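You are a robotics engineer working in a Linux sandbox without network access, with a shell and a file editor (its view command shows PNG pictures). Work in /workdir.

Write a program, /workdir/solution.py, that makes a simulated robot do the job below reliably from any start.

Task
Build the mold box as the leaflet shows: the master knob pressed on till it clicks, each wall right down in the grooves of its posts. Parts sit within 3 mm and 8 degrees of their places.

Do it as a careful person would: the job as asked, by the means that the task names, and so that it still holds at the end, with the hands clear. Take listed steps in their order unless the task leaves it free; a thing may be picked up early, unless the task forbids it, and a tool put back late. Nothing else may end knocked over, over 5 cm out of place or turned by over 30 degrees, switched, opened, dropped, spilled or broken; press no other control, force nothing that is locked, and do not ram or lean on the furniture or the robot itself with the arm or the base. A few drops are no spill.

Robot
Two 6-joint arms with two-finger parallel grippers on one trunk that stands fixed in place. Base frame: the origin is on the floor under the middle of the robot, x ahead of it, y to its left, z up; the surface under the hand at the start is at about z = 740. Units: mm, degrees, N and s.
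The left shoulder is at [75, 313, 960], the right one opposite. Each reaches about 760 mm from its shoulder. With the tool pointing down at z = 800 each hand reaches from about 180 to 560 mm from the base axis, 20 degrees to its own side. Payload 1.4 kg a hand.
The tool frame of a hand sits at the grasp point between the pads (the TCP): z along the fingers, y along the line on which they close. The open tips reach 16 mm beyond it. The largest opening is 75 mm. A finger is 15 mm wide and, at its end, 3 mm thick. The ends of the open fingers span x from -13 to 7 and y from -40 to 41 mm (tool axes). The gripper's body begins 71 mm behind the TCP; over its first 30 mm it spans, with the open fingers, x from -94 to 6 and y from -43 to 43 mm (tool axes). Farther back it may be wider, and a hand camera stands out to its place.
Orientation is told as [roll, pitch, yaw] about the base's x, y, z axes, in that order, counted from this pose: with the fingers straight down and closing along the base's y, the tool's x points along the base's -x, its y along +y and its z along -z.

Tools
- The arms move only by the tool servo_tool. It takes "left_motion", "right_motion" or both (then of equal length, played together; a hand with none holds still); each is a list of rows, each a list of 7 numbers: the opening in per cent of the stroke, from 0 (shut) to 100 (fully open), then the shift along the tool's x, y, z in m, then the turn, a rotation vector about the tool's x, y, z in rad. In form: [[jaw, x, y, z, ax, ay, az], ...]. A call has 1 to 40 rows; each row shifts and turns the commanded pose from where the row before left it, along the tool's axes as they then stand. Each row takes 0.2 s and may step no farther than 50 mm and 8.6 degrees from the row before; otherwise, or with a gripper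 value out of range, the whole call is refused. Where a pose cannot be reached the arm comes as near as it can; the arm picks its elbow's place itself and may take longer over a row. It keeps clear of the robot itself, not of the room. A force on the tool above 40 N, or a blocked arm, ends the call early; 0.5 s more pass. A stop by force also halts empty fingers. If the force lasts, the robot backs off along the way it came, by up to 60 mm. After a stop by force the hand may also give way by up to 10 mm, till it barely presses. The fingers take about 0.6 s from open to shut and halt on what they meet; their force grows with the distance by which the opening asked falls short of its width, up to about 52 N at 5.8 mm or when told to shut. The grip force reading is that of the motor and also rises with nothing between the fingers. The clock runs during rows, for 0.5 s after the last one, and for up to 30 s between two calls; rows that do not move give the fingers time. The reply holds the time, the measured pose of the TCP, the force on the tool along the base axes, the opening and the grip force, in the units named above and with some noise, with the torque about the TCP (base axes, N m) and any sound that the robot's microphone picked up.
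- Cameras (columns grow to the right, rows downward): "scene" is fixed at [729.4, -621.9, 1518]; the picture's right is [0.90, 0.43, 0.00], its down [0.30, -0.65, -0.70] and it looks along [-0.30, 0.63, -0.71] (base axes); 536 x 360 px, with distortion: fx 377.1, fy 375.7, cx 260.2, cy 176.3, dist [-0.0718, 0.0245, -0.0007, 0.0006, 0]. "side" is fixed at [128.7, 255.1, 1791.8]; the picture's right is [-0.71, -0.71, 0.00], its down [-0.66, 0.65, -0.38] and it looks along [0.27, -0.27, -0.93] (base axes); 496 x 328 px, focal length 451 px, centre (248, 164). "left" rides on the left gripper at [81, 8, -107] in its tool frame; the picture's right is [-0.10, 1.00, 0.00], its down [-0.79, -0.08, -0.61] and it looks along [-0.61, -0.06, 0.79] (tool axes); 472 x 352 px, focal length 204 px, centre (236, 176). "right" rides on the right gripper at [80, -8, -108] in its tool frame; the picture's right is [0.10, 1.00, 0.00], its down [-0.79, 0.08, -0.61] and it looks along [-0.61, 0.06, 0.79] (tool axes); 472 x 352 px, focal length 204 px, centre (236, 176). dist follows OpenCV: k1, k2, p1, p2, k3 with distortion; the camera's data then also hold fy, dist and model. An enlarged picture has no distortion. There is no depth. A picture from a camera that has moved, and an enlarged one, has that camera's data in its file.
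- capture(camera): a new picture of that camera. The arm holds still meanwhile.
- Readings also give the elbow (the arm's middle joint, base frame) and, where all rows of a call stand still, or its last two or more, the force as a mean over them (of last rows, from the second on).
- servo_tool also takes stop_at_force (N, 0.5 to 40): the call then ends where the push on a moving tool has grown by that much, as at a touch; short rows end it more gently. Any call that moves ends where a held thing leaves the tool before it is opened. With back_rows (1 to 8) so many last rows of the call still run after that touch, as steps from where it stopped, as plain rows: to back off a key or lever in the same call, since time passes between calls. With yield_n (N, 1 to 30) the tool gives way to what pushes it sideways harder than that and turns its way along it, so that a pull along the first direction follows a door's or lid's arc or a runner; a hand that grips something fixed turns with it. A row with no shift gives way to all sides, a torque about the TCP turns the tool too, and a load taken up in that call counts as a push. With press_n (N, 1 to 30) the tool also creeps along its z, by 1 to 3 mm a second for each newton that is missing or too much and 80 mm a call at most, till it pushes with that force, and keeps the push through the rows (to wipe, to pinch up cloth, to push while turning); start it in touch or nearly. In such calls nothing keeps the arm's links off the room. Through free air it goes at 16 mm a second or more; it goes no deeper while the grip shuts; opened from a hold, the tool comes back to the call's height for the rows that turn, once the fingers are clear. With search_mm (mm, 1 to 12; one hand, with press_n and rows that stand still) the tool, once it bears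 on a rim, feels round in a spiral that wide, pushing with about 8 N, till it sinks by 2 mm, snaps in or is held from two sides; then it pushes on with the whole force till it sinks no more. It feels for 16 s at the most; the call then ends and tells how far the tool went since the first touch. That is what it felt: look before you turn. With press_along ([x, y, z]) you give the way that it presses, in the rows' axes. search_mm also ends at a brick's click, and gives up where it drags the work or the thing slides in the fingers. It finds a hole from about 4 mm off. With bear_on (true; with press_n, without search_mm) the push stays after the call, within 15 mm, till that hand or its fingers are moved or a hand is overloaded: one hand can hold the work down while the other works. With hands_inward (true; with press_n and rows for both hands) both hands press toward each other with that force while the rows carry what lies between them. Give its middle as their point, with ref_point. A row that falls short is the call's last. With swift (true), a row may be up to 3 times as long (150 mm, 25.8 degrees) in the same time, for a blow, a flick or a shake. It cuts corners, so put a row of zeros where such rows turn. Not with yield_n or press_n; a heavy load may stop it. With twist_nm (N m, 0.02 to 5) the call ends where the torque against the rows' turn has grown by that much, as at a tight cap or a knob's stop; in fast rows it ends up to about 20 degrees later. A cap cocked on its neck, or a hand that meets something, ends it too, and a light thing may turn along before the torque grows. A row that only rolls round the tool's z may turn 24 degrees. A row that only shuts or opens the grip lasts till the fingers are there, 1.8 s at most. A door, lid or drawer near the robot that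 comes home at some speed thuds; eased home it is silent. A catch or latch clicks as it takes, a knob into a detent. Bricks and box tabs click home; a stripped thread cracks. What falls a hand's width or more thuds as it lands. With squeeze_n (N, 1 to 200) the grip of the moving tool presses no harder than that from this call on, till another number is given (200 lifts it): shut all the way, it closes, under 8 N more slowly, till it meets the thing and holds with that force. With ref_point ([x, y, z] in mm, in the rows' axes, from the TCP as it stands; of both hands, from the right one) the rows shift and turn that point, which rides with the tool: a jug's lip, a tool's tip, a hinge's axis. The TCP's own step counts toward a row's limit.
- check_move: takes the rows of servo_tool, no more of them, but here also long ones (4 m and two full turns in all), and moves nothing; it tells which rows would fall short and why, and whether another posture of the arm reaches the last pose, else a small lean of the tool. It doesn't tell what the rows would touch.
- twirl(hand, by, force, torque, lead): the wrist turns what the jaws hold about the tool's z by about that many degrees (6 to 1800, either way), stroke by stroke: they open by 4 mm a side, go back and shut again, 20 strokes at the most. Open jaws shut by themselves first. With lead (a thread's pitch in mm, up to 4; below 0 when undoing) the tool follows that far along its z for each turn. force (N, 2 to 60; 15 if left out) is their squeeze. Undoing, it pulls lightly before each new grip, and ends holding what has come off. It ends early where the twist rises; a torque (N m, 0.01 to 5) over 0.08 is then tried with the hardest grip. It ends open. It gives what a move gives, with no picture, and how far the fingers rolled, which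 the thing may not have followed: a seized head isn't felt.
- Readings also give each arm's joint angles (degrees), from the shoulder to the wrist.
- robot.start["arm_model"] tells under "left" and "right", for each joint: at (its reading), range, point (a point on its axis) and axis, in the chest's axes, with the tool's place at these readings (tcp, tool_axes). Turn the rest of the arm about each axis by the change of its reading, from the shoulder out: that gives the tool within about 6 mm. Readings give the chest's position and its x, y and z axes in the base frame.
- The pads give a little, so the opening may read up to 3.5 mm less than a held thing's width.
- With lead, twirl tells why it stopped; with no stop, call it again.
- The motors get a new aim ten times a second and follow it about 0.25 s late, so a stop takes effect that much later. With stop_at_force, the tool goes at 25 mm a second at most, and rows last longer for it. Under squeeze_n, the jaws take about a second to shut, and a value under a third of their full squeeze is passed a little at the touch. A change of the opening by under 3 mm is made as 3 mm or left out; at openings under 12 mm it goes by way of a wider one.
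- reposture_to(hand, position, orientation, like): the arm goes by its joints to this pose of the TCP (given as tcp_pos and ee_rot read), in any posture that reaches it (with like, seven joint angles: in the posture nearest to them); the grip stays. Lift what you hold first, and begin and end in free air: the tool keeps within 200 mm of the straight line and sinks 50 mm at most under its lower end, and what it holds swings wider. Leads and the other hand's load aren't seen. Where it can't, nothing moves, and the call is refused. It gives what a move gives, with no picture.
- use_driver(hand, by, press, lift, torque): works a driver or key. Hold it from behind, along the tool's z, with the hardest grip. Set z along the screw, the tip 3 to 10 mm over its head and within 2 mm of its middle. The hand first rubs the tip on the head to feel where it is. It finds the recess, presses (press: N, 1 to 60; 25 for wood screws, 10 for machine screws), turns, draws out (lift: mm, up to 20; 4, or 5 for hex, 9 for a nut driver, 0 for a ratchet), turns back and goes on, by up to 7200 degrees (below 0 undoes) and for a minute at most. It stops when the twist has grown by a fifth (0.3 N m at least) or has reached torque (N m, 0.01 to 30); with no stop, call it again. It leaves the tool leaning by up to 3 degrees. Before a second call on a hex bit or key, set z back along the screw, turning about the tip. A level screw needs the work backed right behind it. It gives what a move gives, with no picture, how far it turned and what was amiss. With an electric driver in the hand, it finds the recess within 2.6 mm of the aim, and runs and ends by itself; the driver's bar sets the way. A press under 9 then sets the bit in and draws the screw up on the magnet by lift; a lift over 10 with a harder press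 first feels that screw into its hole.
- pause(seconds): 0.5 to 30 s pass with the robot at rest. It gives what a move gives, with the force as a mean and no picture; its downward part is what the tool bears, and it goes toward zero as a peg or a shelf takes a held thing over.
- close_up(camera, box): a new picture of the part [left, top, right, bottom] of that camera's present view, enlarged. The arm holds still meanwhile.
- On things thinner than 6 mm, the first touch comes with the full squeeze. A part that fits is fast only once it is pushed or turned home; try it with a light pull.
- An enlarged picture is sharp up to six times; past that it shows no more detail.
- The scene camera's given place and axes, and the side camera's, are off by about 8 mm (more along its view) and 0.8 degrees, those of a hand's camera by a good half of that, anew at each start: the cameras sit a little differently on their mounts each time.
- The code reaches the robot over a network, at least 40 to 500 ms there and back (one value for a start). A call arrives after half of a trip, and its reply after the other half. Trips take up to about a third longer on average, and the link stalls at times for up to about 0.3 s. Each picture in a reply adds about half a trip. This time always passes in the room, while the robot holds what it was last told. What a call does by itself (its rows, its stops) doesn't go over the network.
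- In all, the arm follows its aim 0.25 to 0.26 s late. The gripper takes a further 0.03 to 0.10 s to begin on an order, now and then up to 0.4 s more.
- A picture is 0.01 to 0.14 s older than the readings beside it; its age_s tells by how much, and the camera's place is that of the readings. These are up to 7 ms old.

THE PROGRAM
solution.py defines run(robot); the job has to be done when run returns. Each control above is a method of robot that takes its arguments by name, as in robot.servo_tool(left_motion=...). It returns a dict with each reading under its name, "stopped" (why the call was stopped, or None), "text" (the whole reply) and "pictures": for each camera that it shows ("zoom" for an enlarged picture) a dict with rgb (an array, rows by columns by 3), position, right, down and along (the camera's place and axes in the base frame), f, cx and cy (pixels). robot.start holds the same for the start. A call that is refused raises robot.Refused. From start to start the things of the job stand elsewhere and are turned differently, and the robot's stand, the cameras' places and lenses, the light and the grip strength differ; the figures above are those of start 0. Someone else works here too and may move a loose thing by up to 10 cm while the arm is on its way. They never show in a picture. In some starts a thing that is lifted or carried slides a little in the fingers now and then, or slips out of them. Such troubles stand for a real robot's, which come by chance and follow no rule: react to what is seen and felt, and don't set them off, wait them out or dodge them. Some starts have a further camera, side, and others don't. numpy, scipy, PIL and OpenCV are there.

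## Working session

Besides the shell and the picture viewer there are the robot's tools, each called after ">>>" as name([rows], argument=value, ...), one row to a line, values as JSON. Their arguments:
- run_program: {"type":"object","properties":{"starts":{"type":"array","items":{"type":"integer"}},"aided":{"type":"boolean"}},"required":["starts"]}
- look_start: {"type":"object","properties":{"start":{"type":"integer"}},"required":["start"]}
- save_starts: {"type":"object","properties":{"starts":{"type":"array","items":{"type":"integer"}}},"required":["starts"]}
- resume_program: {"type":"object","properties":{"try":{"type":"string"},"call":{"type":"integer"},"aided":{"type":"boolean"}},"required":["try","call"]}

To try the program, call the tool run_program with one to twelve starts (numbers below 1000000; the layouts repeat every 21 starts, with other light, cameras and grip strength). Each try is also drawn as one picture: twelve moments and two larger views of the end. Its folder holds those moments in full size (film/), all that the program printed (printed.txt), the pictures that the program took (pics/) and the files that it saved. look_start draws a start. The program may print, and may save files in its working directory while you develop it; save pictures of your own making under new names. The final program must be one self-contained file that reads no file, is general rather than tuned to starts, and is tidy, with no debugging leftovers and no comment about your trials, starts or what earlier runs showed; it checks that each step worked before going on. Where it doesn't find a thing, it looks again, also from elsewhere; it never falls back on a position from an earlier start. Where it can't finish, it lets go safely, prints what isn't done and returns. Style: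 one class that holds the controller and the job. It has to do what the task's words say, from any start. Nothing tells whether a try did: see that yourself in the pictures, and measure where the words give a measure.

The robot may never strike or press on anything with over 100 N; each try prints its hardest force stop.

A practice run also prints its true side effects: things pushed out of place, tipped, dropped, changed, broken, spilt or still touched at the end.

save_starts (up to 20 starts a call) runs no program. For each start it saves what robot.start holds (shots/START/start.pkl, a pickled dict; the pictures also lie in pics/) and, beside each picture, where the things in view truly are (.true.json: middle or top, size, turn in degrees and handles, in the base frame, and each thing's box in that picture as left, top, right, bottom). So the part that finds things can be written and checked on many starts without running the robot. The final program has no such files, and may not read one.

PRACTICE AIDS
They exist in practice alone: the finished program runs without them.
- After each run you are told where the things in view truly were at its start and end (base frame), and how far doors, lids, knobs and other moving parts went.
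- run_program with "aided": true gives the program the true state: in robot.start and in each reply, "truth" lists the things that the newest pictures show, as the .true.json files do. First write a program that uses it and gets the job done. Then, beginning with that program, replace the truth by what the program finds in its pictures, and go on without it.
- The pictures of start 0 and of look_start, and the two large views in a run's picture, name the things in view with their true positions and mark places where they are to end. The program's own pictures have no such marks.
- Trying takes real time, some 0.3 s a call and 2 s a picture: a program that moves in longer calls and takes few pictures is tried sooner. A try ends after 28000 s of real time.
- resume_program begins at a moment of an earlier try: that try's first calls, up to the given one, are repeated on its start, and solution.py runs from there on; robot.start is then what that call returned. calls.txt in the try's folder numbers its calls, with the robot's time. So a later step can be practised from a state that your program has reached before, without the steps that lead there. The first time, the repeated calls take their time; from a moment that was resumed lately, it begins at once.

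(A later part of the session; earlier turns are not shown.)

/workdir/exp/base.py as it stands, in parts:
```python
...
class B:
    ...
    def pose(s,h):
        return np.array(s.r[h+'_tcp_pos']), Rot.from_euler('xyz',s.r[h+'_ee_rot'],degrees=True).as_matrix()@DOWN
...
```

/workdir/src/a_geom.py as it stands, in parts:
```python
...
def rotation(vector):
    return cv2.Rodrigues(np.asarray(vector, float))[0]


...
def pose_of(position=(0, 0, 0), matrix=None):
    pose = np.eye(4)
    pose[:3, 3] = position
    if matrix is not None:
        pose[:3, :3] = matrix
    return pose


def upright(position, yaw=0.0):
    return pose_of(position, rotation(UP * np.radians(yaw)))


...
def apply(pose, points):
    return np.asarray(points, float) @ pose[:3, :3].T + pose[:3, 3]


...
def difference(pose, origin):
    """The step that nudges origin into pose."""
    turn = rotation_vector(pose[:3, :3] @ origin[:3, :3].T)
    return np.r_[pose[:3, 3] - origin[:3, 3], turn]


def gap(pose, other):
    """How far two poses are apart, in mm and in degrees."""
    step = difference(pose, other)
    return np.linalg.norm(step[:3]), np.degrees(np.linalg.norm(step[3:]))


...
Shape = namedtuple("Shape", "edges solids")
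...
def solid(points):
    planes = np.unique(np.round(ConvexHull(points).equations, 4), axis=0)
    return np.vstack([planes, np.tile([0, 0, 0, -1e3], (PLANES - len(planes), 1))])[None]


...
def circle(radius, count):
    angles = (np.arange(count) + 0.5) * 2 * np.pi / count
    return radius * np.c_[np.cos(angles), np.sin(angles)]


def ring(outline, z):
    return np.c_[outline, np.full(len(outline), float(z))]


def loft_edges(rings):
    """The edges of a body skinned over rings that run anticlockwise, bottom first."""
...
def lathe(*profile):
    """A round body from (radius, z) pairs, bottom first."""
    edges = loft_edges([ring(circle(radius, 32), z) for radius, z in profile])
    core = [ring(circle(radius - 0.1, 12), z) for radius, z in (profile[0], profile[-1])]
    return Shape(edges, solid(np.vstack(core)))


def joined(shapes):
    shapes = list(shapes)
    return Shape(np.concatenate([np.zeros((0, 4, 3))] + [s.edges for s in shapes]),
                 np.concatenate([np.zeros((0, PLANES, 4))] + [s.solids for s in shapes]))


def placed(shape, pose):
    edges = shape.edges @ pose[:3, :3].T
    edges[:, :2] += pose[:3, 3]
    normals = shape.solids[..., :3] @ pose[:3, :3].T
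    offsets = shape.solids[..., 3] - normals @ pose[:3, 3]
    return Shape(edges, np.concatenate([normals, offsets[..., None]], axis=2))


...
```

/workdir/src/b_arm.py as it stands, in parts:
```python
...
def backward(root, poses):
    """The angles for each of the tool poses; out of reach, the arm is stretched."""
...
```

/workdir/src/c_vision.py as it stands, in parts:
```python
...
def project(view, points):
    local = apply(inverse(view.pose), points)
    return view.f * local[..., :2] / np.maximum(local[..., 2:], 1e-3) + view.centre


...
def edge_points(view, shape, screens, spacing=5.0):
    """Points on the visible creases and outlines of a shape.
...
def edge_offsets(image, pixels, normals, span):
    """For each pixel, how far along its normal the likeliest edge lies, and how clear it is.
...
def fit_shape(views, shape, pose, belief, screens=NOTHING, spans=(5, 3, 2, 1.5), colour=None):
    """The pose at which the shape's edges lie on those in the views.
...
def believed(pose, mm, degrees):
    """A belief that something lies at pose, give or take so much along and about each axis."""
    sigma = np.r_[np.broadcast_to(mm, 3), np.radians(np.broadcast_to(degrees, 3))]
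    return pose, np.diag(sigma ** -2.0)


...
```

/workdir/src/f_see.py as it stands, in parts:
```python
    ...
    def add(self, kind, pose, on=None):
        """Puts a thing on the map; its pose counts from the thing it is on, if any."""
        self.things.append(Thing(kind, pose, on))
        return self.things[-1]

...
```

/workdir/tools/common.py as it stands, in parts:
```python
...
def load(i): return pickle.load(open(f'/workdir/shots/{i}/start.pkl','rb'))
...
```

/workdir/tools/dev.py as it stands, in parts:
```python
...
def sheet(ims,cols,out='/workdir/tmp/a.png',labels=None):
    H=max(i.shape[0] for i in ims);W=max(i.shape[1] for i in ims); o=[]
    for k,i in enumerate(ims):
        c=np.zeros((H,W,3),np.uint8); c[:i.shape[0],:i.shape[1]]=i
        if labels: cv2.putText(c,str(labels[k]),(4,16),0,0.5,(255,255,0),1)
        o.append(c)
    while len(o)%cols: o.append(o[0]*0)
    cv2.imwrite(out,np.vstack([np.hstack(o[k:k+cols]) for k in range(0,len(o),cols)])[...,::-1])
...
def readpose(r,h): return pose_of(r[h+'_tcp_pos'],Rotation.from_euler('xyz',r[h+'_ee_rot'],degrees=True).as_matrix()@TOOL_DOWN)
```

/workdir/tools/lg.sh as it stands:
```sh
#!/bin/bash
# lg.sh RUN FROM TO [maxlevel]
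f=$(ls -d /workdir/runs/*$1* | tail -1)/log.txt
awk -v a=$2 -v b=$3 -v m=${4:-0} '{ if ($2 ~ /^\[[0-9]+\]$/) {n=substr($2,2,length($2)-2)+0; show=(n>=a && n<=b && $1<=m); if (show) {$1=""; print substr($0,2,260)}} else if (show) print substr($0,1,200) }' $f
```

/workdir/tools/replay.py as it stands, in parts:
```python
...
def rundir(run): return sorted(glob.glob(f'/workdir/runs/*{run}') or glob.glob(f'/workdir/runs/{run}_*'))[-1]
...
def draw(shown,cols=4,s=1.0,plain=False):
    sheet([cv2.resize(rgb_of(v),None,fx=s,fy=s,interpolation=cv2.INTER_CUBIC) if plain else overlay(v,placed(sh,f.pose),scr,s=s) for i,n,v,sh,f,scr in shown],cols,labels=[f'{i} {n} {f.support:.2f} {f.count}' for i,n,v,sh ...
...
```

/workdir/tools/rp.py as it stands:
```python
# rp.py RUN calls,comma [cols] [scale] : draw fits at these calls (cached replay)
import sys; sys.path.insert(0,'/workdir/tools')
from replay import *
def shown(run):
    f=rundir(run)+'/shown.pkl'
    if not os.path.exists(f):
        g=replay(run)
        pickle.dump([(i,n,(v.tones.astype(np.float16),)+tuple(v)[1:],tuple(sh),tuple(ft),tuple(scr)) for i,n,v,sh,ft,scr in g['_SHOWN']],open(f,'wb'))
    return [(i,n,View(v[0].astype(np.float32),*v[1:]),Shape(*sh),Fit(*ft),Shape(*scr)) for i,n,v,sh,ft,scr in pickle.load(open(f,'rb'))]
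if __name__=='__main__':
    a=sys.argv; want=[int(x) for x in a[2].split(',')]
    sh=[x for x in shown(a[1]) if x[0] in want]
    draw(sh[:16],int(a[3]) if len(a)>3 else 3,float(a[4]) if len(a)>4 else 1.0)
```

```bash
cd /workdir && tools/lg.sh 021 56 170 1 | grep -v "^\[[0-9]*\] send" | cut -c1-170 | head -110
```

```text
[56] holder ways [(38, [0.57, 0.71, 0.62, 0.79]), (106, [0.98, 0.92, 1.0, 0.98])]
[56] checkpoint 56
[56] plan knob 1.09 right 33
[59] part knob [ 0.83 -2.59 -1.57 0.12 -0.37 -0.72] 0.94
[60] come [-1.85 -0.22 -2.42 0.02 0.18 0.02] [ 0.2 0.45 0.55 -0.5 0.27 0.3 ]
[61] come [-1.03 0.27 -2.86 -0.21 -0.01 0.1 ] [ 0.19 0.67 -0.23 -0.03 0.22 0.31]
[62] come [0.06 0.17 0.21 0.05 0.08 0.22] [ 0.15 0.68 -0.49 0.22 0.3 0.28]
[63] part knob [ 0.15 0.93 0.78 -0.05 -0.88 15.63] 0.58
[64] come [-0.09 -0.7 0.26 0. 0.01 -0.15] [ 0.15 0.63 -0.37 0.13 0.23 0.21]
[65] grip 40.9 52.2 [-0.57 0.6 -1.43]
[66] rise [-1.07 -0.88 47.83 -0.11 0.18 -0.1 ]
[67] hold [-2.85 0.82 3.03 -0.39 -1.92 0.16] 0.6 175
[67] checkpoint 67
[69] hold [ 0.13 -0.04 -0.31 -0.16 -0.13 -0.25] 0.61 183
[70] site right [ 0.32 -0.08 0.57 0.01 0.12 -0.13] 0.95 495
[70] miss [-3. -0.17 15.47 0.05 0.56 0.69]
[71] come [-2.12 -1.32 -5.31 -0.3 0.31 -0.09] [ 0.2 0.45 0.55 -0.5 0.27 0.3 ]
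[72] come [ 0.78 -0.54 -0.09 -0.16 0.04 0.17] [ 0.17 0.46 -0.26 0.01 0.34 0.37]
[73] come [-1.13 -0.64 -1.85 0.04 0.09 -0.05] [ 0.2 0.31 0.05 -0.19 0.34 0.27]
[74] hold [ 0.22 -0.05 -0.19 0.02 0.16 -0.15] 0.58 183
[75] site right [-1.12 1.08 0. 0.07 0.2 0.12] 0.96 497
[75] miss [-0.89 -1.8 -1.19 -0.13 0.16 -0.17]
[76] come [-0.18 -0.01 0.32 0. 0. -0.03] [ 0.2 0.46 -0.4 0.11 0.32 0.3 ]
[77] hold [-0.01 0.02 -0.01 0.05 -0.07 -0. ] 0.6 183
[78] site right [-1.02 1.32 0.13 0.11 0.19 0.17] 0.95 492
[78] miss [-0.36 -0.06 0.2 -0.05 -0.06 -0.1 ]
[79] bear [0. 0. 3.5] (0, 0, 0) [ 1.34 0.62 9.02 -0.06 -0.37 -0.14] [6.1, 3.0, 2.4]
[80] hold [ 0.06 0.05 -0.03 -0.16 0.12 0.04] 0.62 183
[81] site right [-1.06 1.34 0.34 0.02 0.19 0.08] 0.95 494
[81] blocked [ 1.29 0.6 8.82 0.14 -0.26 -0.03]
[83] rise [-2.18 -0.47 17.82 -0.07 0.21 0.24]
[84] hold [-0.12 0.06 0.05 0.01 -0.11 -0.05] 0.62 182
[85] site right [-0.65 0.74 0.85 0.06 0.18 0.07] 0.94 493
[85] miss [-0.95 2.15 12.55 0.2 0.08 0.3 ]
[86] come [-1.75 -1.47 -5.76 -0.14 0.45 0. ] [ 0.2 0.45 0.55 -0.5 0.27 0.3 ]
[87] come [-1.45 0.6 -0.32 0. -0.1 0.09] [ 0.24 0.37 -0.15 -0.01 0.15 0.3 ]
[88] come [ 0.15 0.39 1.65 -0.13 -0.09 0.05] [ 0.18 0.56 -0.54 0.24 0.18 0.32]
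[89] hold [-0.03 -0.2 0.1 0.16 0.08 -0.11] 0.57 182
[90] site right [-1.04 1.19 0.24 0.03 0.26 0.14] 0.95 491
[90] miss [ 0.53 -0.54 2.18 -0.38 -0.07 0.02]
[91] bear [0. 0. 3.5] (0, 0, 0) [ 1.22 -0.28 7.83 0.02 -0.17 0.07] [-7.0, -4.6, 2.7]
[92] hold [ 0.18 0.04 -0.23 -0.2 0.06 -0.23] 0.55 182
[93] site right [-0.05 0.01 -0.66 0.03 0.26 -0. ] 0.95 499
[93] blocked [ 0.67 1.21 8.86 0.1 -0.08 0.49]
[95] rise [-1.17 -1.05 17.52 -0.34 0.5 0.14]
[96] hold [-0.47 -0.07 0.54 0.05 -0.24 -0.04] 0.57 182
[97] site right [-0.16 0.45 0.7 0.07 0.22 -0.03] 0.92 499
[97] miss [-0.88 1.25 10.99 -0. 0.42 0.68]
[98] come [-1.32 -0.77 -1.9 -0.13 0.02 0.11] [ 0.2 0.45 0.55 -0.5 0.27 0.3 ]
[99] come [-2.11 -1.05 -4.67 -0.34 0.37 0.15] [ 0.17 0.72 -0.26 -0.01 0.32 0.23]
[100] come [-0.4 -1.06 -3.29 -0.34 0.51 -0.02] [ 0.15 0.67 -0.54 0.13 0.32 0.19]
[101] hold [ 0.48 0.14 -0.59 -0.17 0.23 -0.24] 0.6 184
[102] site right [-1.14 1.3 0.4 0.06 0.27 0.11] 0.94 504
[102] miss [-1.37 -2.01 -2.74 -0.05 0.81 0.13]
[103] come [ 0.47 0.99 2.5 0.09 -0.17 -0.15] [ 0.18 0.33 -0.11 -0.19 0.3 0.18]
[104] come [ 0.37 0.01 -0.57 0.03 0.04 0.19] [ 0.15 0.35 0.08 -0.3 0.34 0.25]
[105] hold [-0.11 -0.06 0.19 0.08 -0.07 -0.14] 0.6 182
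[106] site right [-1.12 1.3 0.2 0.06 0.21 0.17] 0.94 492
[106] miss [ 0.49 -0.14 -0.49 -0.05 -0.03 0.23]
[107] bear [0. 0. 3.5] (0, 0, 0) [ 2.88 0.6 7.67 0.01 -0.63 0.29] [4.5, 4.5, 1.1]
[108] hold [ 0.07 0.08 -0.08 -0.15 0.1 0.07] 0.61 183
[109] site right [-0.91 1.38 0.37 0.05 0.18 0.15] 0.93 500
[109] blocked [ 2.55 0.68 7.54 0.17 -0.47 0.3 ]
[111] rise [-1.86 -0.16 17.53 -0.14 0.69 0.26]
[112] hold [-0.18 0.1 0.1 0.07 -0.2 -0.04] 0.61 181
[113] site right [-1.49 0.65 -1.37 -0.06 0.42 0.12] 0.91 493
[113] miss [ 1.2 2.09 9.85 0.29 -0.08 0.59]
[114] come [-2.02 -0.96 -3.97 0.02 0.35 -0.01] [ 0.2 0.45 0.55 -0.5 0.27 0.3 ]
[115] come [ 0.18 -0.78 0.17 -0.11 0.1 0.07] [ 0.22 0.62 -0.38 0.09 0.12 0.35]
[116] come [ 0.28 -0.09 -0.25 -0.25 -0.16 -0.14] [ 0.24 0.58 -0.26 -0.03 0.11 0.3 ]
[117] hold [ 0.06 -0.15 -0.03 0.02 0.11 0.16] 0.57 182
[118] site right [-0.92 1.22 0.13 0.11 0.2 0.1 ] 0.95 499
[118] miss [-0.51 -0.75 -1.77 -0.32 0.37 -0.28]
[119] come [-1.84 0.74 -2.07 0.08 0.26 0.32] [ 0.22 0.53 -0.17 -0.06 0.25 0.33]
[120] come [ 0.24 -0.76 -1.39 -0.19 0.15 -0.1 ] [ 0.18 0.54 -0.37 0.06 0.13 0.28]
[121] come [ 0.14 -0.56 -1.29 -0.12 0.08 0.2 ] [ 0.2 0.39 -0.17 -0.06 0.16 0.29]
[122] hold [ 0.11 -0.03 -0.1 0.15 0.03 0.07] 0.58 183
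[123] site right [-1.23 1.32 0.16 0.11 0.22 0.17] 0.95 494
[123] miss [-0.11 -0.86 -1.29 -0.2 0.11 0. ]
[124] come [-0.58 -0.2 0.34 -0.1 -0.01 -0.06] [ 0.22 0.31 -0.1 -0.09 0.14 0.19]
[125] hold [-0.03 -0.01 -0.01 -0.02 -0.04 -0.14] 0.6 182
[126] site right [-0.94 1.17 0.21 0.03 0.22 0.12] 0.95 494
[126] miss [-0.78 0.31 0.29 -0.04 -0.05 0.13]
[127] bear [0. 0. 3.5] (0, 0, 0) [ 0.97 0.55 8.62 0.03 -0.34 0.13] [-1.1, -1.9, 1.6]
[128] hold [ 0.09 0.08 -0.08 -0.12 0.1 0.08] 0.61 183
[129] site right [-0.87 1.1 -0.03 0.04 0.24 0.12] 0.95 499
[129] blocked [ 0.8 0.7 8.89 0.12 -0.22 0.11]
[131] rise [-1.59 -0.97 18.81 0. 0.27 0.28]
[131] SETBACK the knob does not go in
[132] rise [ 0.53 1.08 57.14 0.48 -0.77 -0.08]
[132] checkpoint 132
[134] hold [-0.35 -0. 0.32 0.1 -0.24 -0.27] 0.59 181
[135] site right [ 0.67 -1.26 -0.1 -0.01 0.28 -0.14] 0.94 492
[135] miss [-2.21 1.68 18.35 -0.17 -0.2 0.11]
[136] come [-0.57 -0.54 -2.64 -0.25 0.09 -0.15] [ 0.2 0.45 0.55 -0.5 0.27 0.3 ]
[137] come [-1.56 -0.04 -1.23 -0.18 0.15 0.09] [ 0.17 0.31 0.45 -0.39 0.42 0.38]
[138] come [-0.86 -0.73 -2.42 -0.18 0.29 0.23] [ 0.13 0.34 0.3 -0.36 0.44 0.38]
[139] hold [ 0.23 -0.07 -0.18 0.03 0.2 -0.13] 0.58 182
[140] site right [-0.7 0.92 0.05 0.08 0.2 0.15] 0.96 504
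[140] miss [-1.4 -2.87 -2.55 -0.17 0.63 0.04]
[141] come [-1.17 -0.62 -1.35 0.01 0.09 -0.02] [ 0.14 0.24 0.32 -0.4 0.39 0.29]
[142] come [ 0.43 -0.53 0.51 0.02 -0.04 0.14] [ 0.14 0.38 -0.08 -0.16 0.37 0.31]
[143] come [ 0.33 -0.23 0.11 -0.06 0.03 -0.06] [ 0.17 0.42 -0.09 -0.16 0.34 0.23]
[144] hold [-0.05 -0.03 0.03 -0.04 -0.08 -0.06] 0.6 182
[145] site right [-0.15 1.47 1.32 0.2 0.07 0.13] 0.96 493
[145] miss [-0.5 -0.6 -1.18 -0.04 0.16 0.03]
[146] bear [0. 0. 3.5] (0, 0, 0) [ 0.86 1.22 7.67 0.23 -0.18 0.21] [8.1, 6.7, 1.1]
[147] hold [ 0.14 -0.06 -0.17 0.03 0.06 -0.21] 0.61 183
[148] site right [-0.74 0.97 0.24 0.05 0.19 0.09] 0.95 493
[148] blocked [ 1.42 1.24 8.86 0.18 -0.33 0.43]
```

```bash
cd /workdir && python3 tools/rp.py 021 59,63,67,77,78,80 3 1.3
```

```text
EXC e "/workdir/runs/021_start0/solution.py", line 1237, in come_down
    raise Setback(f"the {arm.name} hand met something")
Setback: the right hand met something
```

View /workdir/tmp/a.png

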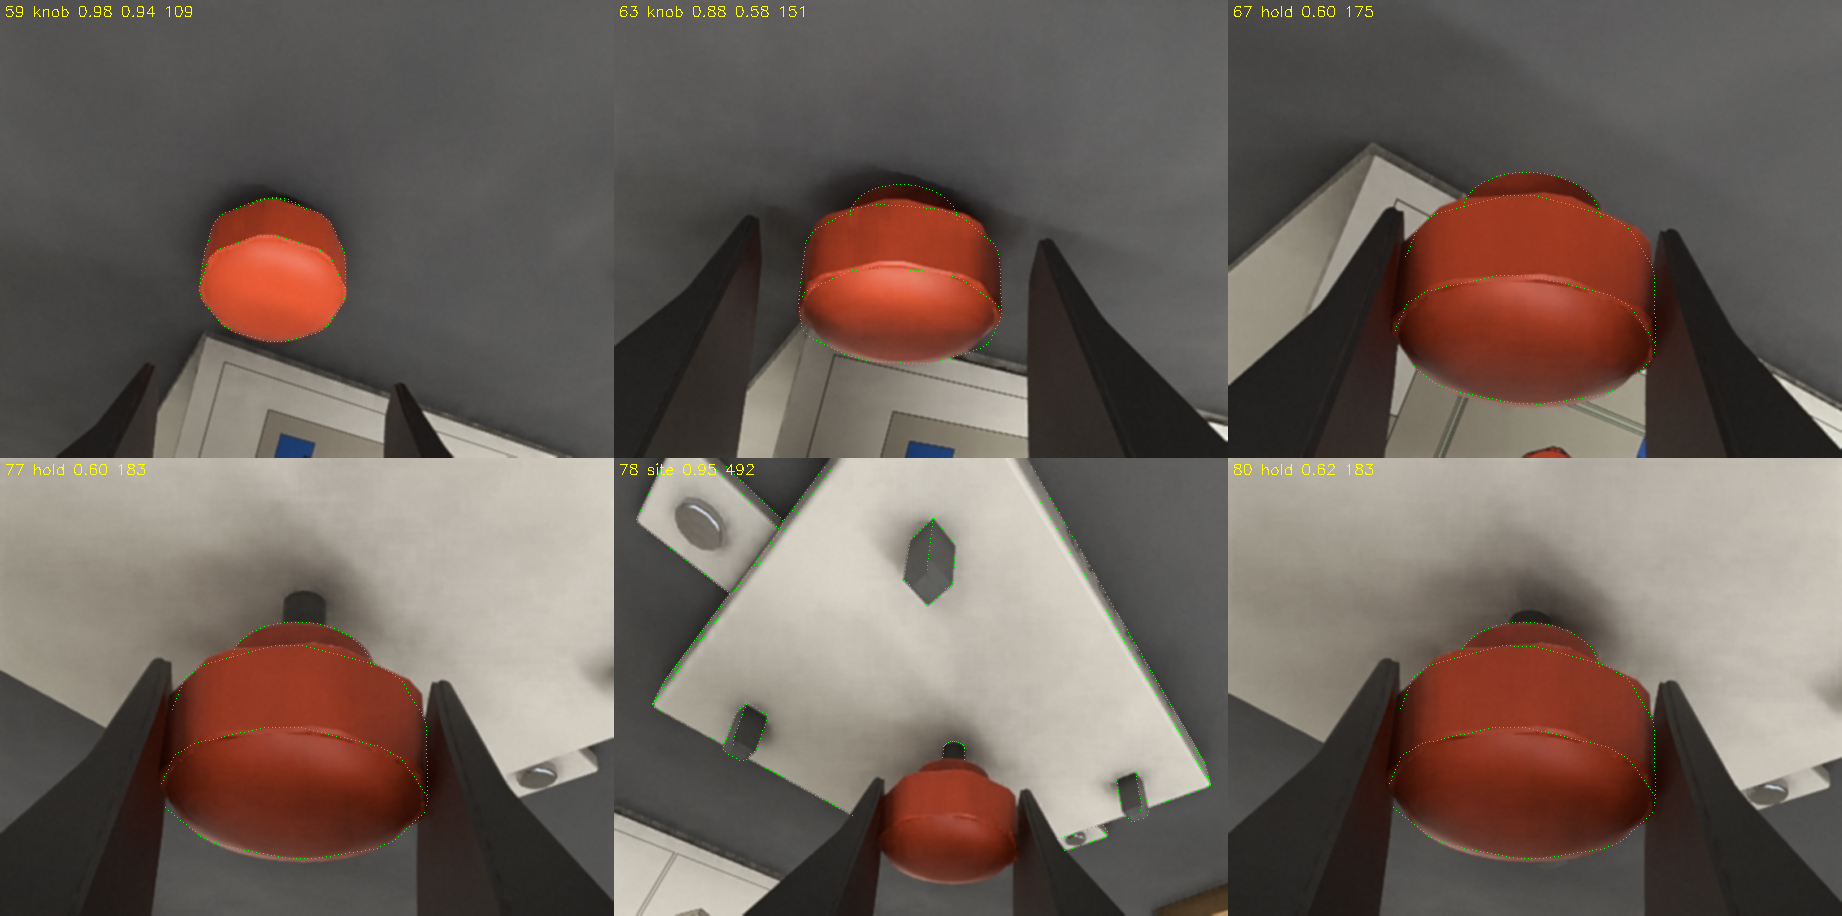

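```bash
cd /workdir && tools/lg.sh 021 149 300 0 | grep -v " hold \| site " | cut -c1-170 | head -70; python3 - <<'E'
import sys; sys.path.insert(0,'/workdir/tools')
from rp import *
sh=[x for x in shown('021') if x[0] in (59,63,77,37,38,39,40,41,42,43,44,45,46,47,48,49,50) and ('knob' in x[1] or x[1]=='hold')]
print([(x[0],x[1]) for x in sh])
ims=[]
for i,n,v,s,f,scr in sh[-3:]:
    px=project(v,apply(f.pose,(0,0,18))); r=int(v.f*27/np.linalg.norm(f.pose[:3,3]-v.pose[:3,3])); x,y=map(int,px)
    im=np.clip((v.tones/255)**0.7*300,0,255).astype(np.uint8)
    im=cv2.copyMakeBorder(im,200,200,200,200,0)[y+200-r:y+200+r,x+200-r:x+200+r]
    ims.append(cv2.resize(im,(620,620),interpolation=cv2.INTER_CUBIC))
sheet(ims,3)
E
```

```text
[152] miss [ 0.66 2.38 11.84 0.46 -0.06 0.85]
[156] miss [-0.3 -0.64 -0.44 -0.07 0.22 -0.26]
[157] bear [0. 0. 3.5] (0, 0, 0) [ 2.63 0.55 4.71 -0.02 -0.38 -0.2 ] [1.4, 0.8, 0.6]
[158] bear [0. 0. 2.36] (0, 0, 0) [ 2.51 0.76 3.72 -0.02 -0.38 -0.1 ] [-3.7, -3.3, 1.7]
[159] bear [0. 0. 0.] (0, 0, 0) [ 2.68 0.57 0.34 0. -0.48 -0.1 ] [1.5, 0.4, 0.8]
[160] bear [0. 0. 0.] [ -0. -0. -10.] [ 1.17 0.78 -3.05 0.05 -0.27 0.14] [5.4, 3.1, 11.1]
[161] bear [0. 0. 0.] [ -0. -0. -14.] [-0.97 1.16 -4.37 -0.04 0.11 0.44] [-0.2, 0.1, 11.9]
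[162] bear [0. 0. 0.] [ -0. -0. -18.] [-1.79 0.49 -5.7 -0.11 0.4 0.34] [-3.3, -2.9, 16.6]
[163] bear [0. 0. 0.] [ -0. -0. -22.] [-3.98 0.62 -8.43 -0.14 0.9 0.38] [2.7, 1.6, 20.9]
[164] remark ['stopped in row 6 (right hand): the arm was blocked; the commanded pose is now the measured one']
[164] SETBACK the right arm was stopped in row 6 (right hand): the arm was blocked; the commanded pose is now the measured one
[165] checkpoint 165
[168] miss [-7.09 -0.49 13.8 -0.13 1.56 -0.07]
[173] miss [-2.23 -1.48 -5.51 -0.35 0.71 -0.09]
[178] miss [-0.14 0.05 -0.73 0. 0.04 -0.01]
[179] bear [0. 0. 3.5] (0, 0, 0) [ 1.82 0.79 7.35 0.05 -0.56 0.15] [-10.2, -7.0, 2.0]
[181] blocked [ 2.17 0.89 7.98 0.3 -0.45 0.27]
[185] miss [-5.56 0.18 2.85 -0.17 1.44 0.5 ]
[190] miss [-3.39 0.5 -5.4 -0.01 0.65 0.14]
[195] miss [-2.66 -0.01 -4.59 -0.19 0.33 0.18]
[200] miss [ 0.73 -0.36 -0.3 -0.12 -0.13 -0.31]
[201] bear [0. 0. 3.5] (0, 0, 0) [ 1.31 1.38 8.02 0.18 -0.17 0.31] [-0.9, -1.1, 1.4]
[203] blocked [ 1.26 1.7 8.78 0.4 -0.01 0.22]
[207] miss [-5.96 1.45 4.85 -0.04 1.49 0.56]
[212] miss [-2.95 -0.42 -4.97 -0.12 0.83 0.11]
[217] miss [-1.14 -0.11 -2.03 0.03 0.21 0.04]
[221] miss [0.51 0.27 0.18 0.1 0.01 0.15]
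[222] bear [0. 0. 3.5] (0, 0, 0) [ 1.13 0.79 8.11 0.15 -0.18 0.25] [-3.5, -2.6, 3.5]
[224] blocked [ 0.87 0.92 8.81 0.38 -0.14 0.26]
[228] miss [-3.99 0.89 10.03 -0.06 1.21 0.5 ]
[233] miss [-2.03 0.1 -5.72 0.35 0.14 -0.02]
[238] miss [-2.33 1.72 -2.96 0.24 0.48 0.14]
[241] miss [-0.46 -0.67 -1.5 0.01 0.23 -0.39]
[242] bear [0. 0. 3.5] (0, 0, 0) [ 1.32 0.63 9.34 -0.05 -0.3 0.14] [8.7, 5.6, 2.2]
[244] blocked [ 0.89 0.23 8.69 0.02 -0.2 0.21]
[246] SETBACK the knob does not go in
[247] checkpoint 247
[250] miss [-9.98 0.81 4.84 -0.36 2.49 0.13]
[255] miss [-3.35 -1.91 -5.62 0.03 0.78 -0.2 ]
[260] miss [-0.62 0.16 -1.01 0.33 0.1 0.03]
[261] bear [0. 0. 3.5] (0, 0, 0) [ 1.04 0.58 8.13 0.42 -0.29 0.23] [2.9, 1.8, 3.5]
[263] blocked [ 0.66 0.67 8.75 0.49 -0.27 0.23]
[267] miss [-6.54 0.89 4.27 0.19 1.31 0.49]
[272] miss [-3.12 -0.57 -5.91 0.04 0.37 -0.11]
[277] miss [ 0.08 0.89 1.18 -0.21 -0.19 0. ]
[281] miss [-1.89 0.24 1.25 0.31 -0.28 0.08]
[282] bear [0. 0. 3.5] (0, 0, 0) [ 1.25 0.29 5.21 0.22 -0.3 0.25] [-5.8, -5.0, 0.8]
[283] bear [0. 0. 2.61] (0, 0, 0) [ 1.21 0.43 4.21 0.22 -0.3 0.25] [-3.0, -2.6, 0.2]
[284] bear [0. 0. 0.] (0, 0, 0) [ 1.21 0.42 3.61 0.22 -0.3 0.25] [-0.1, 0.0, 0.8]
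[285] bear [0. 0. 0.] [ -0. -0. -10.] [ 0.13 0.85 -1.28 0.29 -0.18 0.28] [8.2, 5.9, 8.5]
[286] bear [0. 0. 0.] [ -0. -0. -14.] [-0.97 1.01 -2.81 0.04 0.06 0.31] [3.2, 1.4, 13.9]
[287] bear [0. 0. 0.] [ -0. -0. -18.] [-2.98 0.93 -4.59 0.09 0.27 0.35] [-2.5, -2.9, 17.2]
[288] bear [0. 0. 0.] [ -0. -0. -22.] [-4.72 0.15 -7.4 0.02 0.56 0.35] [4.1, 4.3, 20.5]
[289] bear [0. 0. 0.] [ -0. -0. -26.] [-5.74 0.48 -8.83 0.11 0.98 0.31] [-2.5, -2.8, 24.6]
[290] remark ['heard: snap', 'stopped in row 6 (right hand): the arm was blocked; the commanded pose is now the measured one']
[290] SETBACK the right arm was stopped in row 6 (right hand): the arm was blocked; the commanded pose is now the measured one
[291] checkpoint 291
[294] miss [ 3.55 0.95 -16.63 0.45 -1.6 0.5 ]
[295] SETBACK the right hand met something
[295] Traceback (most recent call last):
  File "solution.py", line 1559, in run
    try: _real_run(_Recorder(robot))
         ~~~~~~~~~^^^^^^^^^^^^^^^^^^
  File "solution.py", line 1535, in run
    MoldBox(robot).build()
    ~~~~~~~~~~~~~~~~~~~~^^
  File "solution.py", line 1525, in build
    self.advance(step)
    ~~~~~~~~~~~~^^^^^^
  File "solution.py", line 1511, in advance
[(59, 'knob 0.98'), (63, 'knob 0.88'), (77, 'hold')]
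```

View /workdir/tmp/a.png

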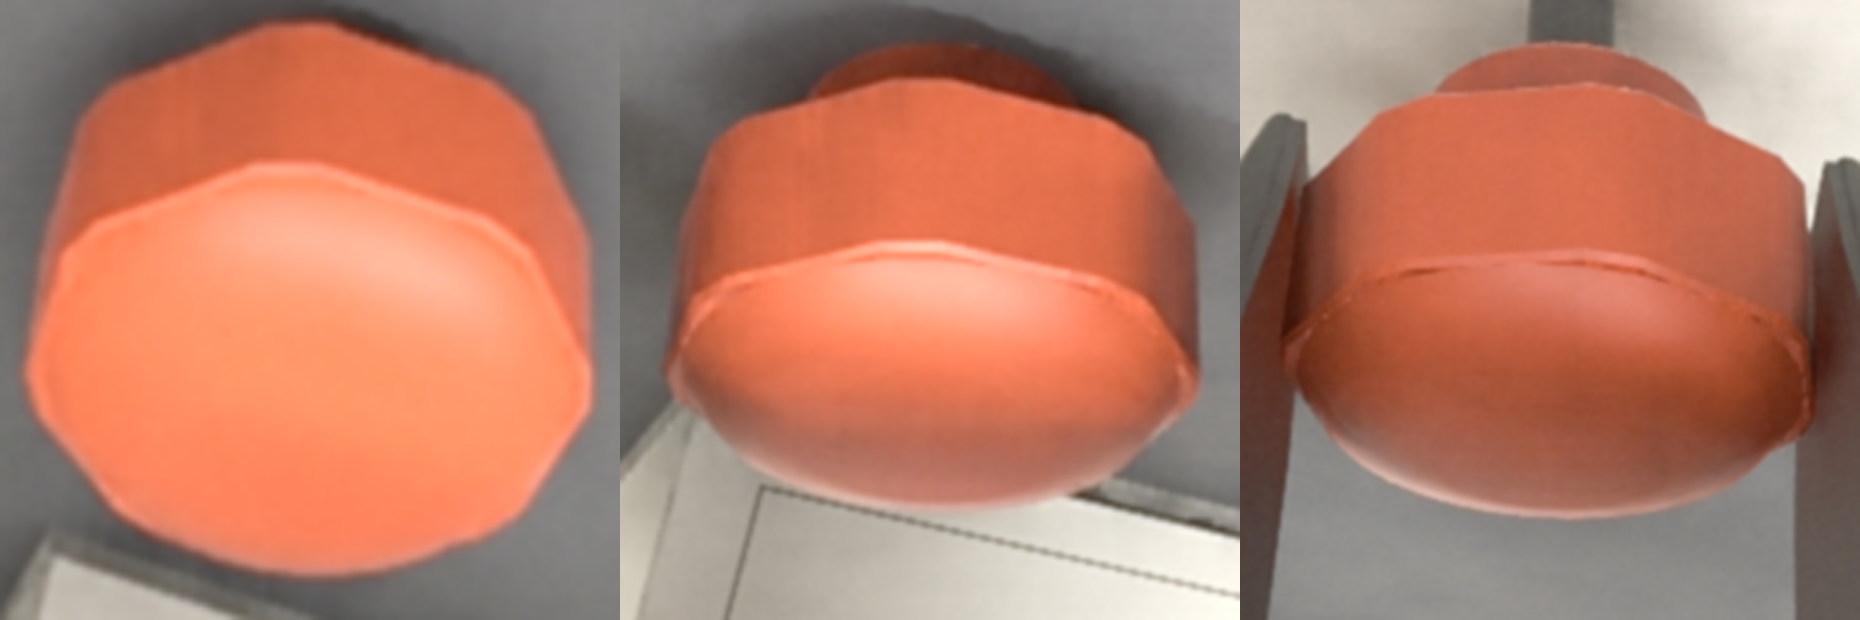

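```bash
cd /workdir && python3 - <<'E'
import sys; sys.path.insert(0,'/workdir/tools')
from replay import *
for run,want in (('021',(162,163,164,288,289,290)),):
  start,calls=pickle.load(open(rundir(run)+'/calls.pkl','rb')); h='right'
  x,y,_=start['arm_model'][h]['point'][0]
  chest=pose_of(start["chest position"], np.array(start["chest axes"]).T)
  root=upright(apply(chest,(x,y,0))); aim=readpose(start,h); t=0; prev=None
  for i,(n,kw,r) in enumerate(calls,1):
    if n=='servo_tool' and h+'_motion' in kw:
        for row in kw[h+'_motion']: aim=aim@pose_of(np.array(row[1:4])*1000,rotation(row[4:]))
        if i in want: print(i,round(r['time']-t,1),gap(aim,prev),np.degrees(backward(root,aim)-backward(root,prev)),np.degrees(backward(root,aim)),r[h+'_contact_force'],r['stopped'])
        prev=readpose(r,h)
        if r['stopped']: aim=prev
    t=r.get('time',t)
start,calls=pickle.load(open(rundir('017')+'/calls.pkl','rb'))
for i,(n,kw,r) in enumerate(calls,1):
    if 'press_n' in kw: print(i,kw['press_n'],r['right_mean force'],r['right_tcp_pos'],[l for l in r['text'].splitlines() if 'heard' in l or 'went' in l])
E
```

```text
162 2.1 (np.float64(115.35427192738705), np.float64(17.881723579019834)) [ 0.08  7.35  3.7   6.82 -0.17 -0.08] [ 37.8   75.82 -40.74 -40.59   2.13   6.14] [-3.3, -2.9, 16.6] None
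163 2.2 (np.float64(138.19247281914608), np.float64(21.530137150631795)) [ 0.12  8.72  4.82  7.99 -0.21 -0.04] [ 37.8   77.44 -39.9  -39.12   2.04   6.14] [2.7, 1.6, 20.9] None
164 3.1 (np.float64(158.7092089159086), np.float64(24.964096794912695)) [ 0.1  10.09  5.65  9.22 -0.33 -0.04] [ 37.81  79.03 -39.   -37.67   1.95   6.14] [2.5, 0.4, 3.1] stopped in row 6 (right hand): the arm was blocked; the commanded pose is now the measured one
288 2.1 (np.float64(118.88277298925351), np.float64(17.988282386448958)) [ 0.06  8.46  3.15  6.37 -0.23 -0.03] [ 37.89  82.37 -52.4  -32.59   1.8    6.67] [4.1, 4.3, 20.5] None
289 2.2 (np.float64(138.78124743644517), np.float64(21.325878310985633)) [ 0.11 10.16  3.25  7.91 -0.27 -0.1 ] [ 37.89  83.93 -51.44 -31.48   1.74   6.67] [-2.5, -2.8, 24.6] None
290 2.1 (np.float64(159.79743397229495), np.float64(24.54976819419647)) [ 0.11 11.17  5.05  8.33 -0.44 -0.03] [ 37.9   85.56 -50.63 -30.27   1.69   6.66] [-12.0, -9.5, 2.4] stopped in row 6 (right hand): the arm was blocked; the commanded pose is now the measured one
91 15 [0.92, -0.02, 9.22] [515.5, 53.1, 777.3] []
92 22 [-7.37, -6.31, 16.9] [515.1, 53.4, 774.8] []
93 30 [-12.44, -10.18, 24.97] [515.0, 53.2, 772.7] ['heard: snap']
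```

```bash
cd /workdir && cat > exp/m17.py <<'E'
import sys; sys.path.insert(0,'/workdir/tools')
from replay import *
def track(run,h):
    start,calls=pickle.load(open(rundir(run)+'/calls.pkl','rb'))
    x,y,_=start['arm_model'][h]['point'][0]
    chest=pose_of(start["chest position"], np.array(start["chest axes"]).T)
    root=upright(apply(chest,(x,y,0))); aim=readpose(start,h); out=[]
    def jq(r):
        j=np.array(r[h+'_joint angles']); return j[[0,1,3,4,5,6]]
    for i,(n,kw,r) in enumerate(calls,1):
        if n=='servo_tool' and h+'_motion' in kw:
            qs=[backward(root,aim)]
            for row in kw[h+'_motion']:
                row=np.round(row,4); aim=aim@pose_of(row[1:4]*1000,rotation(row[4:])); qs.append(backward(root,aim))
            out.append(SimpleNamespace(i=i,qs=np.degrees(qs),q=np.degrees(backward(root,readpose(r,h))),j=jq(r),d=difference(readpose(r,h),aim)*[1,1,1,57.3,57.3,57.3],r=r,root=root))
            if r['stopped']: break
    return out
if __name__=='__main__':
    o=track('018','right')
    Q=np.array([x.q for x in o]); J=np.array([x.j for x in o])
    S=np.sign([np.corrcoef(Q[:,k],J[:,k])[0,1] for k in range(6)]); off=(Q-S*J).mean(0); print(S,off,(Q-S*J).std(0))
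    for p in range(12):
        g=o[1+14*p:15+14*p]
        L=np.array([x.qs[-1]-(S*x.j+off) for x in g]); D=np.array([x.d for x in g])
        print(p,len(g[0].qs)-1,'lag',L.mean(0),'std',L.std(0),'xyz',D.std(0)[:3])
    for x in o[1:15]+o[155:]: print(x.i,x.qs[-1]-(S*x.j+off),x.d[:3])
E
python3 exp/m17.py
```

```text
[ 1.  1.  1.  1. -1. -1.] [  0.02  -0.09 -89.84 -90.08  89.99  -0.02] [0.03 0.05 0.1  0.08 0.05 0.05]
0 7 lag [ 0.21  0.33  0.02 -0.05  0.19  0.34] std [0.05 0.14 0.24 0.19 0.07 0.08] xyz [0.49 0.45 0.97]
1 5 lag [ 0.26  0.45  0.19 -0.21  0.1   0.39] std [0.06 0.18 0.41 0.3  0.11 0.11] xyz [0.54 0.57 1.09]
2 4 lag [ 0.28  0.53  0.29 -0.33  0.18  0.28] std [0.05 0.21 0.39 0.28 0.1  0.11] xyz [0.61 0.46 1.11]
3 6 lag [ 0.2   0.4   0.38 -0.37  0.25  0.47] std [0.06 0.24 0.41 0.29 0.16 0.13] xyz [0.68 0.36 1.29]
4 7 lag [ 0.17  0.37  0.33 -0.51  0.14  0.44] std [0.05 0.26 0.45 0.29 0.09 0.13] xyz [0.37 0.47 0.76]
5 6 lag [ 0.18  0.32  0.16 -0.18  0.16  0.18] std [0.07 0.18 0.4  0.32 0.08 0.08] xyz [0.56 0.36 1.03]
6 7 lag [ 0.15  0.31 -0.08 -0.03  0.16  0.17] std [0.06 0.17 0.18 0.11 0.07 0.1 ] xyz [0.36 0.52 1.13]
7 7 lag [ 0.1   0.22 -0.55  0.37  0.02  0.18] std [0.06 0.17 0.19 0.19 0.13 0.07] xyz [0.45 0.45 1.8 ]
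8 13 lag [ 0.04  0.04 -0.22  0.13 -0.05  0.21] std [0.04 0.18 0.39 0.27 0.07 0.05] xyz [0.55 0.58 1.47]
9 12 lag [ 0.04 -0.13  0.02 -0.09 -0.06  0.12] std [0.05 0.15 0.41 0.25 0.09 0.1 ] xyz [0.68 0.45 1.57]
10 4 lag [ 0.22  0.18  0.35 -0.29  0.11  0.31] std [0.09 0.19 0.41 0.33 0.09 0.1 ] xyz [0.91 0.8  2.42]
11 13 lag [ 0.19 -0.06  0.9  -0.84  0.13  0.31] std [0.06 0.16 0.35 0.3  0.09 0.14] xyz [0.32 0.41 1.01]
2 [ 0.19  0.63 -0.75  0.45  0.22  0.4 ] [ 0.8  -1.76  2.83]
3 [0.25 0.4  0.17 0.05 0.15 0.15] [ 2.58 -0.94  4.85]
4 [ 0.22  0.3  -0.02 -0.05  0.12  0.38] [ 1.54 -1.36  2.93]
5 [ 0.26  0.55 -0.08  0.06  0.1   0.35] [ 2.08 -1.45  4.64]
6 [0.11 0.32 0.01 0.02 0.23 0.31] [ 1.58 -0.99  3.05]
7 [ 0.2   0.37  0.04 -0.08  0.13  0.3 ] [ 1.41 -1.32  3.67]
8 [ 0.21  0.26 -0.   -0.03  0.17  0.3 ] [ 1.87 -1.88  2.69]
9 [ 0.18  0.29  0.17 -0.06  0.12  0.2 ] [ 2.27 -1.44  3.27]
10 [ 0.34  0.27 -0.13  0.08  0.16  0.27] [ 2.01 -2.61  2.04]
11 [ 0.24  0.41  0.13 -0.12  0.31  0.48] [ 2.21 -1.85  4.4 ]
12 [ 0.18  0.37  0.13 -0.27  0.29  0.34] [ 1.4  -1.39  3.9 ]
13 [ 0.18  0.09  0.32 -0.39  0.24  0.43] [ 1.24 -0.99  2.42]
14 [ 0.25  0.28  0.18 -0.23  0.3   0.37] [ 1.96 -1.99  3.27]
15 [ 0.18  0.11  0.15 -0.17  0.17  0.4 ] [ 1.08 -1.88  1.27]
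156 [ 0.17  0.19  0.75 -0.72  0.29  0.36] [ 2.2  -1.53  5.32]
157 [ 0.16 -0.02  0.68 -0.59  0.15  0.43] [ 1.83 -1.39  3.13]
158 [ 0.17  0.28 -0.01 -0.11  0.19  0.23] [ 1.62 -1.96  2.96]
159 [ 0.22 -0.07  0.81 -0.79  0.15  0.19] [ 1.75 -1.92  3.34]
160 [ 0.02 -0.29  0.72 -0.58  0.29  0.6 ] [ 0.78 -0.37  0.94]
161 [ 0.22 -0.15  1.12 -1.02  0.01  0.24] [ 1.54 -1.12  3.75]
162 [ 0.19 -0.05  0.69 -0.62  0.1   0.25] [ 1.77 -1.73  3.04]
163 [ 0.2   0.05  0.9  -0.98  0.11  0.52] [ 1.7  -1.39  4.31]
164 [ 0.3  -0.3   1.33 -1.26  0.05  0.43] [ 1.84 -1.89  3.43]
165 [ 0.16  0.07  0.92 -0.84  0.29  0.16] [ 2.13 -1.12  4.94]
166 [ 0.23 -0.24  1.44 -1.26  0.09  0.4 ] [ 1.86 -0.95  3.86]
167 [ 0.19 -0.14  1.12 -1.03  0.06  0.16] [ 1.85 -1.3   3.94]
168 [ 0.19 -0.11  1.26 -1.11  0.05  0.17] [ 1.97 -1.52  4.27]
169 [ 0.22 -0.02  0.82 -0.81  0.04  0.19] [ 1.64 -1.36  3.3 ]
```

```bash
cd /workdir && cat > exp/m18.py <<'E'
import sys; sys.path.insert(0,'/workdir/tools')
from rp import *
from scipy.optimize import minimize
S=[x for x in shown('021') if x[0] in (59,63,67,77)]+[x for x in shown('016') if x[0] in (59,64,68,80) and x[1]!='site']
print([(x[0],x[1]) for x in S])
def knob(R,ha,z1,z2,rs,a,h,zc):
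    corners = np.radians(np.add.outer(np.arange(0, 360, 45), [-ha, ha]).ravel())
    outline = R * np.c_[np.cos(corners), np.sin(corners)]
    head = Shape(loft_edges([ring(outline, z1), ring(outline, z2)]), lathe((R-.65, z1), (R-.65, z2)).solids)
    t=np.radians([0,20,35,50,65,84])
    dome=[ring(circle(a*np.cos(u),32),z2+h*np.sin(u)) for u in t]
    return joined([lathe((rs,0),(rs,z1)),head,Shape(loft_edges(dome)[32:], solid(ring(circle(a-1, 12), z2).tolist() + [[0, 0, z2+h]]))])
def cost(shape,poses,refit=True):
    tot=0;out=[]
    for (i,n,v,s,f,scr),p in zip(S,poses):
        ft=fit_shape([v],shape,p,believed(p,5,(2,2,10)),scr,(4,2,1.5))
        pts,px,nm,ol=edge_points(v,placed(shape,ft.pose),scr)
        off,cl=edge_offsets(v.tones,px,nm,3)
        tot+=np.mean(1-np.exp(-off**2/2)); out.append(ft)
    return tot/len(S),out
p0=np.array([20.95,16.25,12,26,12,19.5,4,0])
sh=knob(*p0); poses=[]
for i,n,v,s,f,scr in S:
    c=[fit_shape([v],sh,f.pose@upright((0,0,0),t),believed(f.pose@upright((0,0,0),t),4,(1,1,10)),scr,(8,6,4,3,2,1.5)) for t in range(0,45,5)]
    print(i,[round(float(x.support),2) for x in c]); poses.append(max(c,key=lambda x:x.support).pose)
sc=np.array([0,1.5,.5,.5,.3,.5,.5,0])
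best=cost(sh,poses); p=p0.copy(); print(best[0])
for it in range(7):
    for k in np.flatnonzero(sc):
        for sg in (1,-1):
            while True:
                q=p.copy(); q[k]+=sg*sc[k]; c=cost(knob(*q),poses)
                if c[0]<best[0]-1e-4: best,p=c,q; poses=[f.pose for f in c[1]]
                else: break
    sc*=0.7; print(p,best[0],[round(float(f.support),2) for f in best[1]])
draw([(i,n,v,knob(*p),f,scr) for (i,n,v,s,_,scr),f in zip(S,best[1])][:6],3,1.3)
E
python3 exp/m18.py
```

```text
[(59, 'knob 0.98'), (63, 'knob 0.88'), (67, 'hold'), (77, 'hold'), (59, 'knob 1.00'), (64, 'knob 0.94'), (68, 'hold'), (80, 'hold')]
59 [0.89, 0.89, 0.89, 0.89, 0.91, 0.55, 0.9, 0.9, 0.89]
63 [0.56, 0.59, 0.59, 0.77, 0.78, 0.78, 0.77, 0.77, 0.71]
67 [0.62, 0.62, 0.57, 0.56, 0.54, 0.68, 0.72, 0.72, 0.58]
77 [0.61, 0.62, 0.6, 0.61, 0.66, 0.63, 0.72, 0.65, 0.56]
59 [0.94, 0.93, 0.94, 0.94, 0.94, 0.55, 0.91, 0.92, 0.93]
64 [0.74, 0.74, 0.73, 0.74, 0.59, 0.57, 0.78, 0.79, 0.78]
68 [0.72, 0.67, 0.56, 0.62, 0.63, 0.6, 0.6, 0.63, 0.72]
80 [0.67, 0.66, 0.66, 0.67, 0.64, 0.66, 0.61, 0.56, 0.67]
0.24410732057737353
[20.95 16.25 11.5  25.5  11.4  19.5   2.5   0.  ] 0.1785835699967568 [0.93, 0.83, 0.81, 0.82, 0.95, 0.85, 0.84, 0.65]
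[20.95 17.3  11.5  25.15 11.4  19.85  2.5   0.  ] 0.15325887084697998 [0.93, 0.84, 0.87, 0.85, 0.93, 0.84, 0.89, 0.72]
[20.95 17.3  11.5  25.39 11.55 19.85  2.5   0.  ] 0.14948195998326957 [0.93, 0.87, 0.86, 0.87, 0.96, 0.88, 0.87, 0.77]
[20.95 16.79 11.5  25.39 11.55 20.02  2.5   0.  ] 0.14675239880762575 [0.94, 0.85, 0.87, 0.83, 0.95, 0.86, 0.87, 0.76]
[20.95 16.79 11.5  25.27 11.47 20.14  2.5   0.  ] 0.14341314673588465 [0.93, 0.86, 0.88, 0.84, 0.94, 0.85, 0.87, 0.78]
[20.95 16.79 11.5  25.27 11.47 20.14  2.5   0.  ] 0.14341314673588465 [0.93, 0.86, 0.88, 0.84, 0.94, 0.85, 0.87, 0.78]
[20.95 16.79 11.5  25.27 11.47 20.14  2.5   0.  ] 0.14341314673588465 [0.93, 0.86, 0.88, 0.84, 0.94, 0.85, 0.87, 0.78]
```

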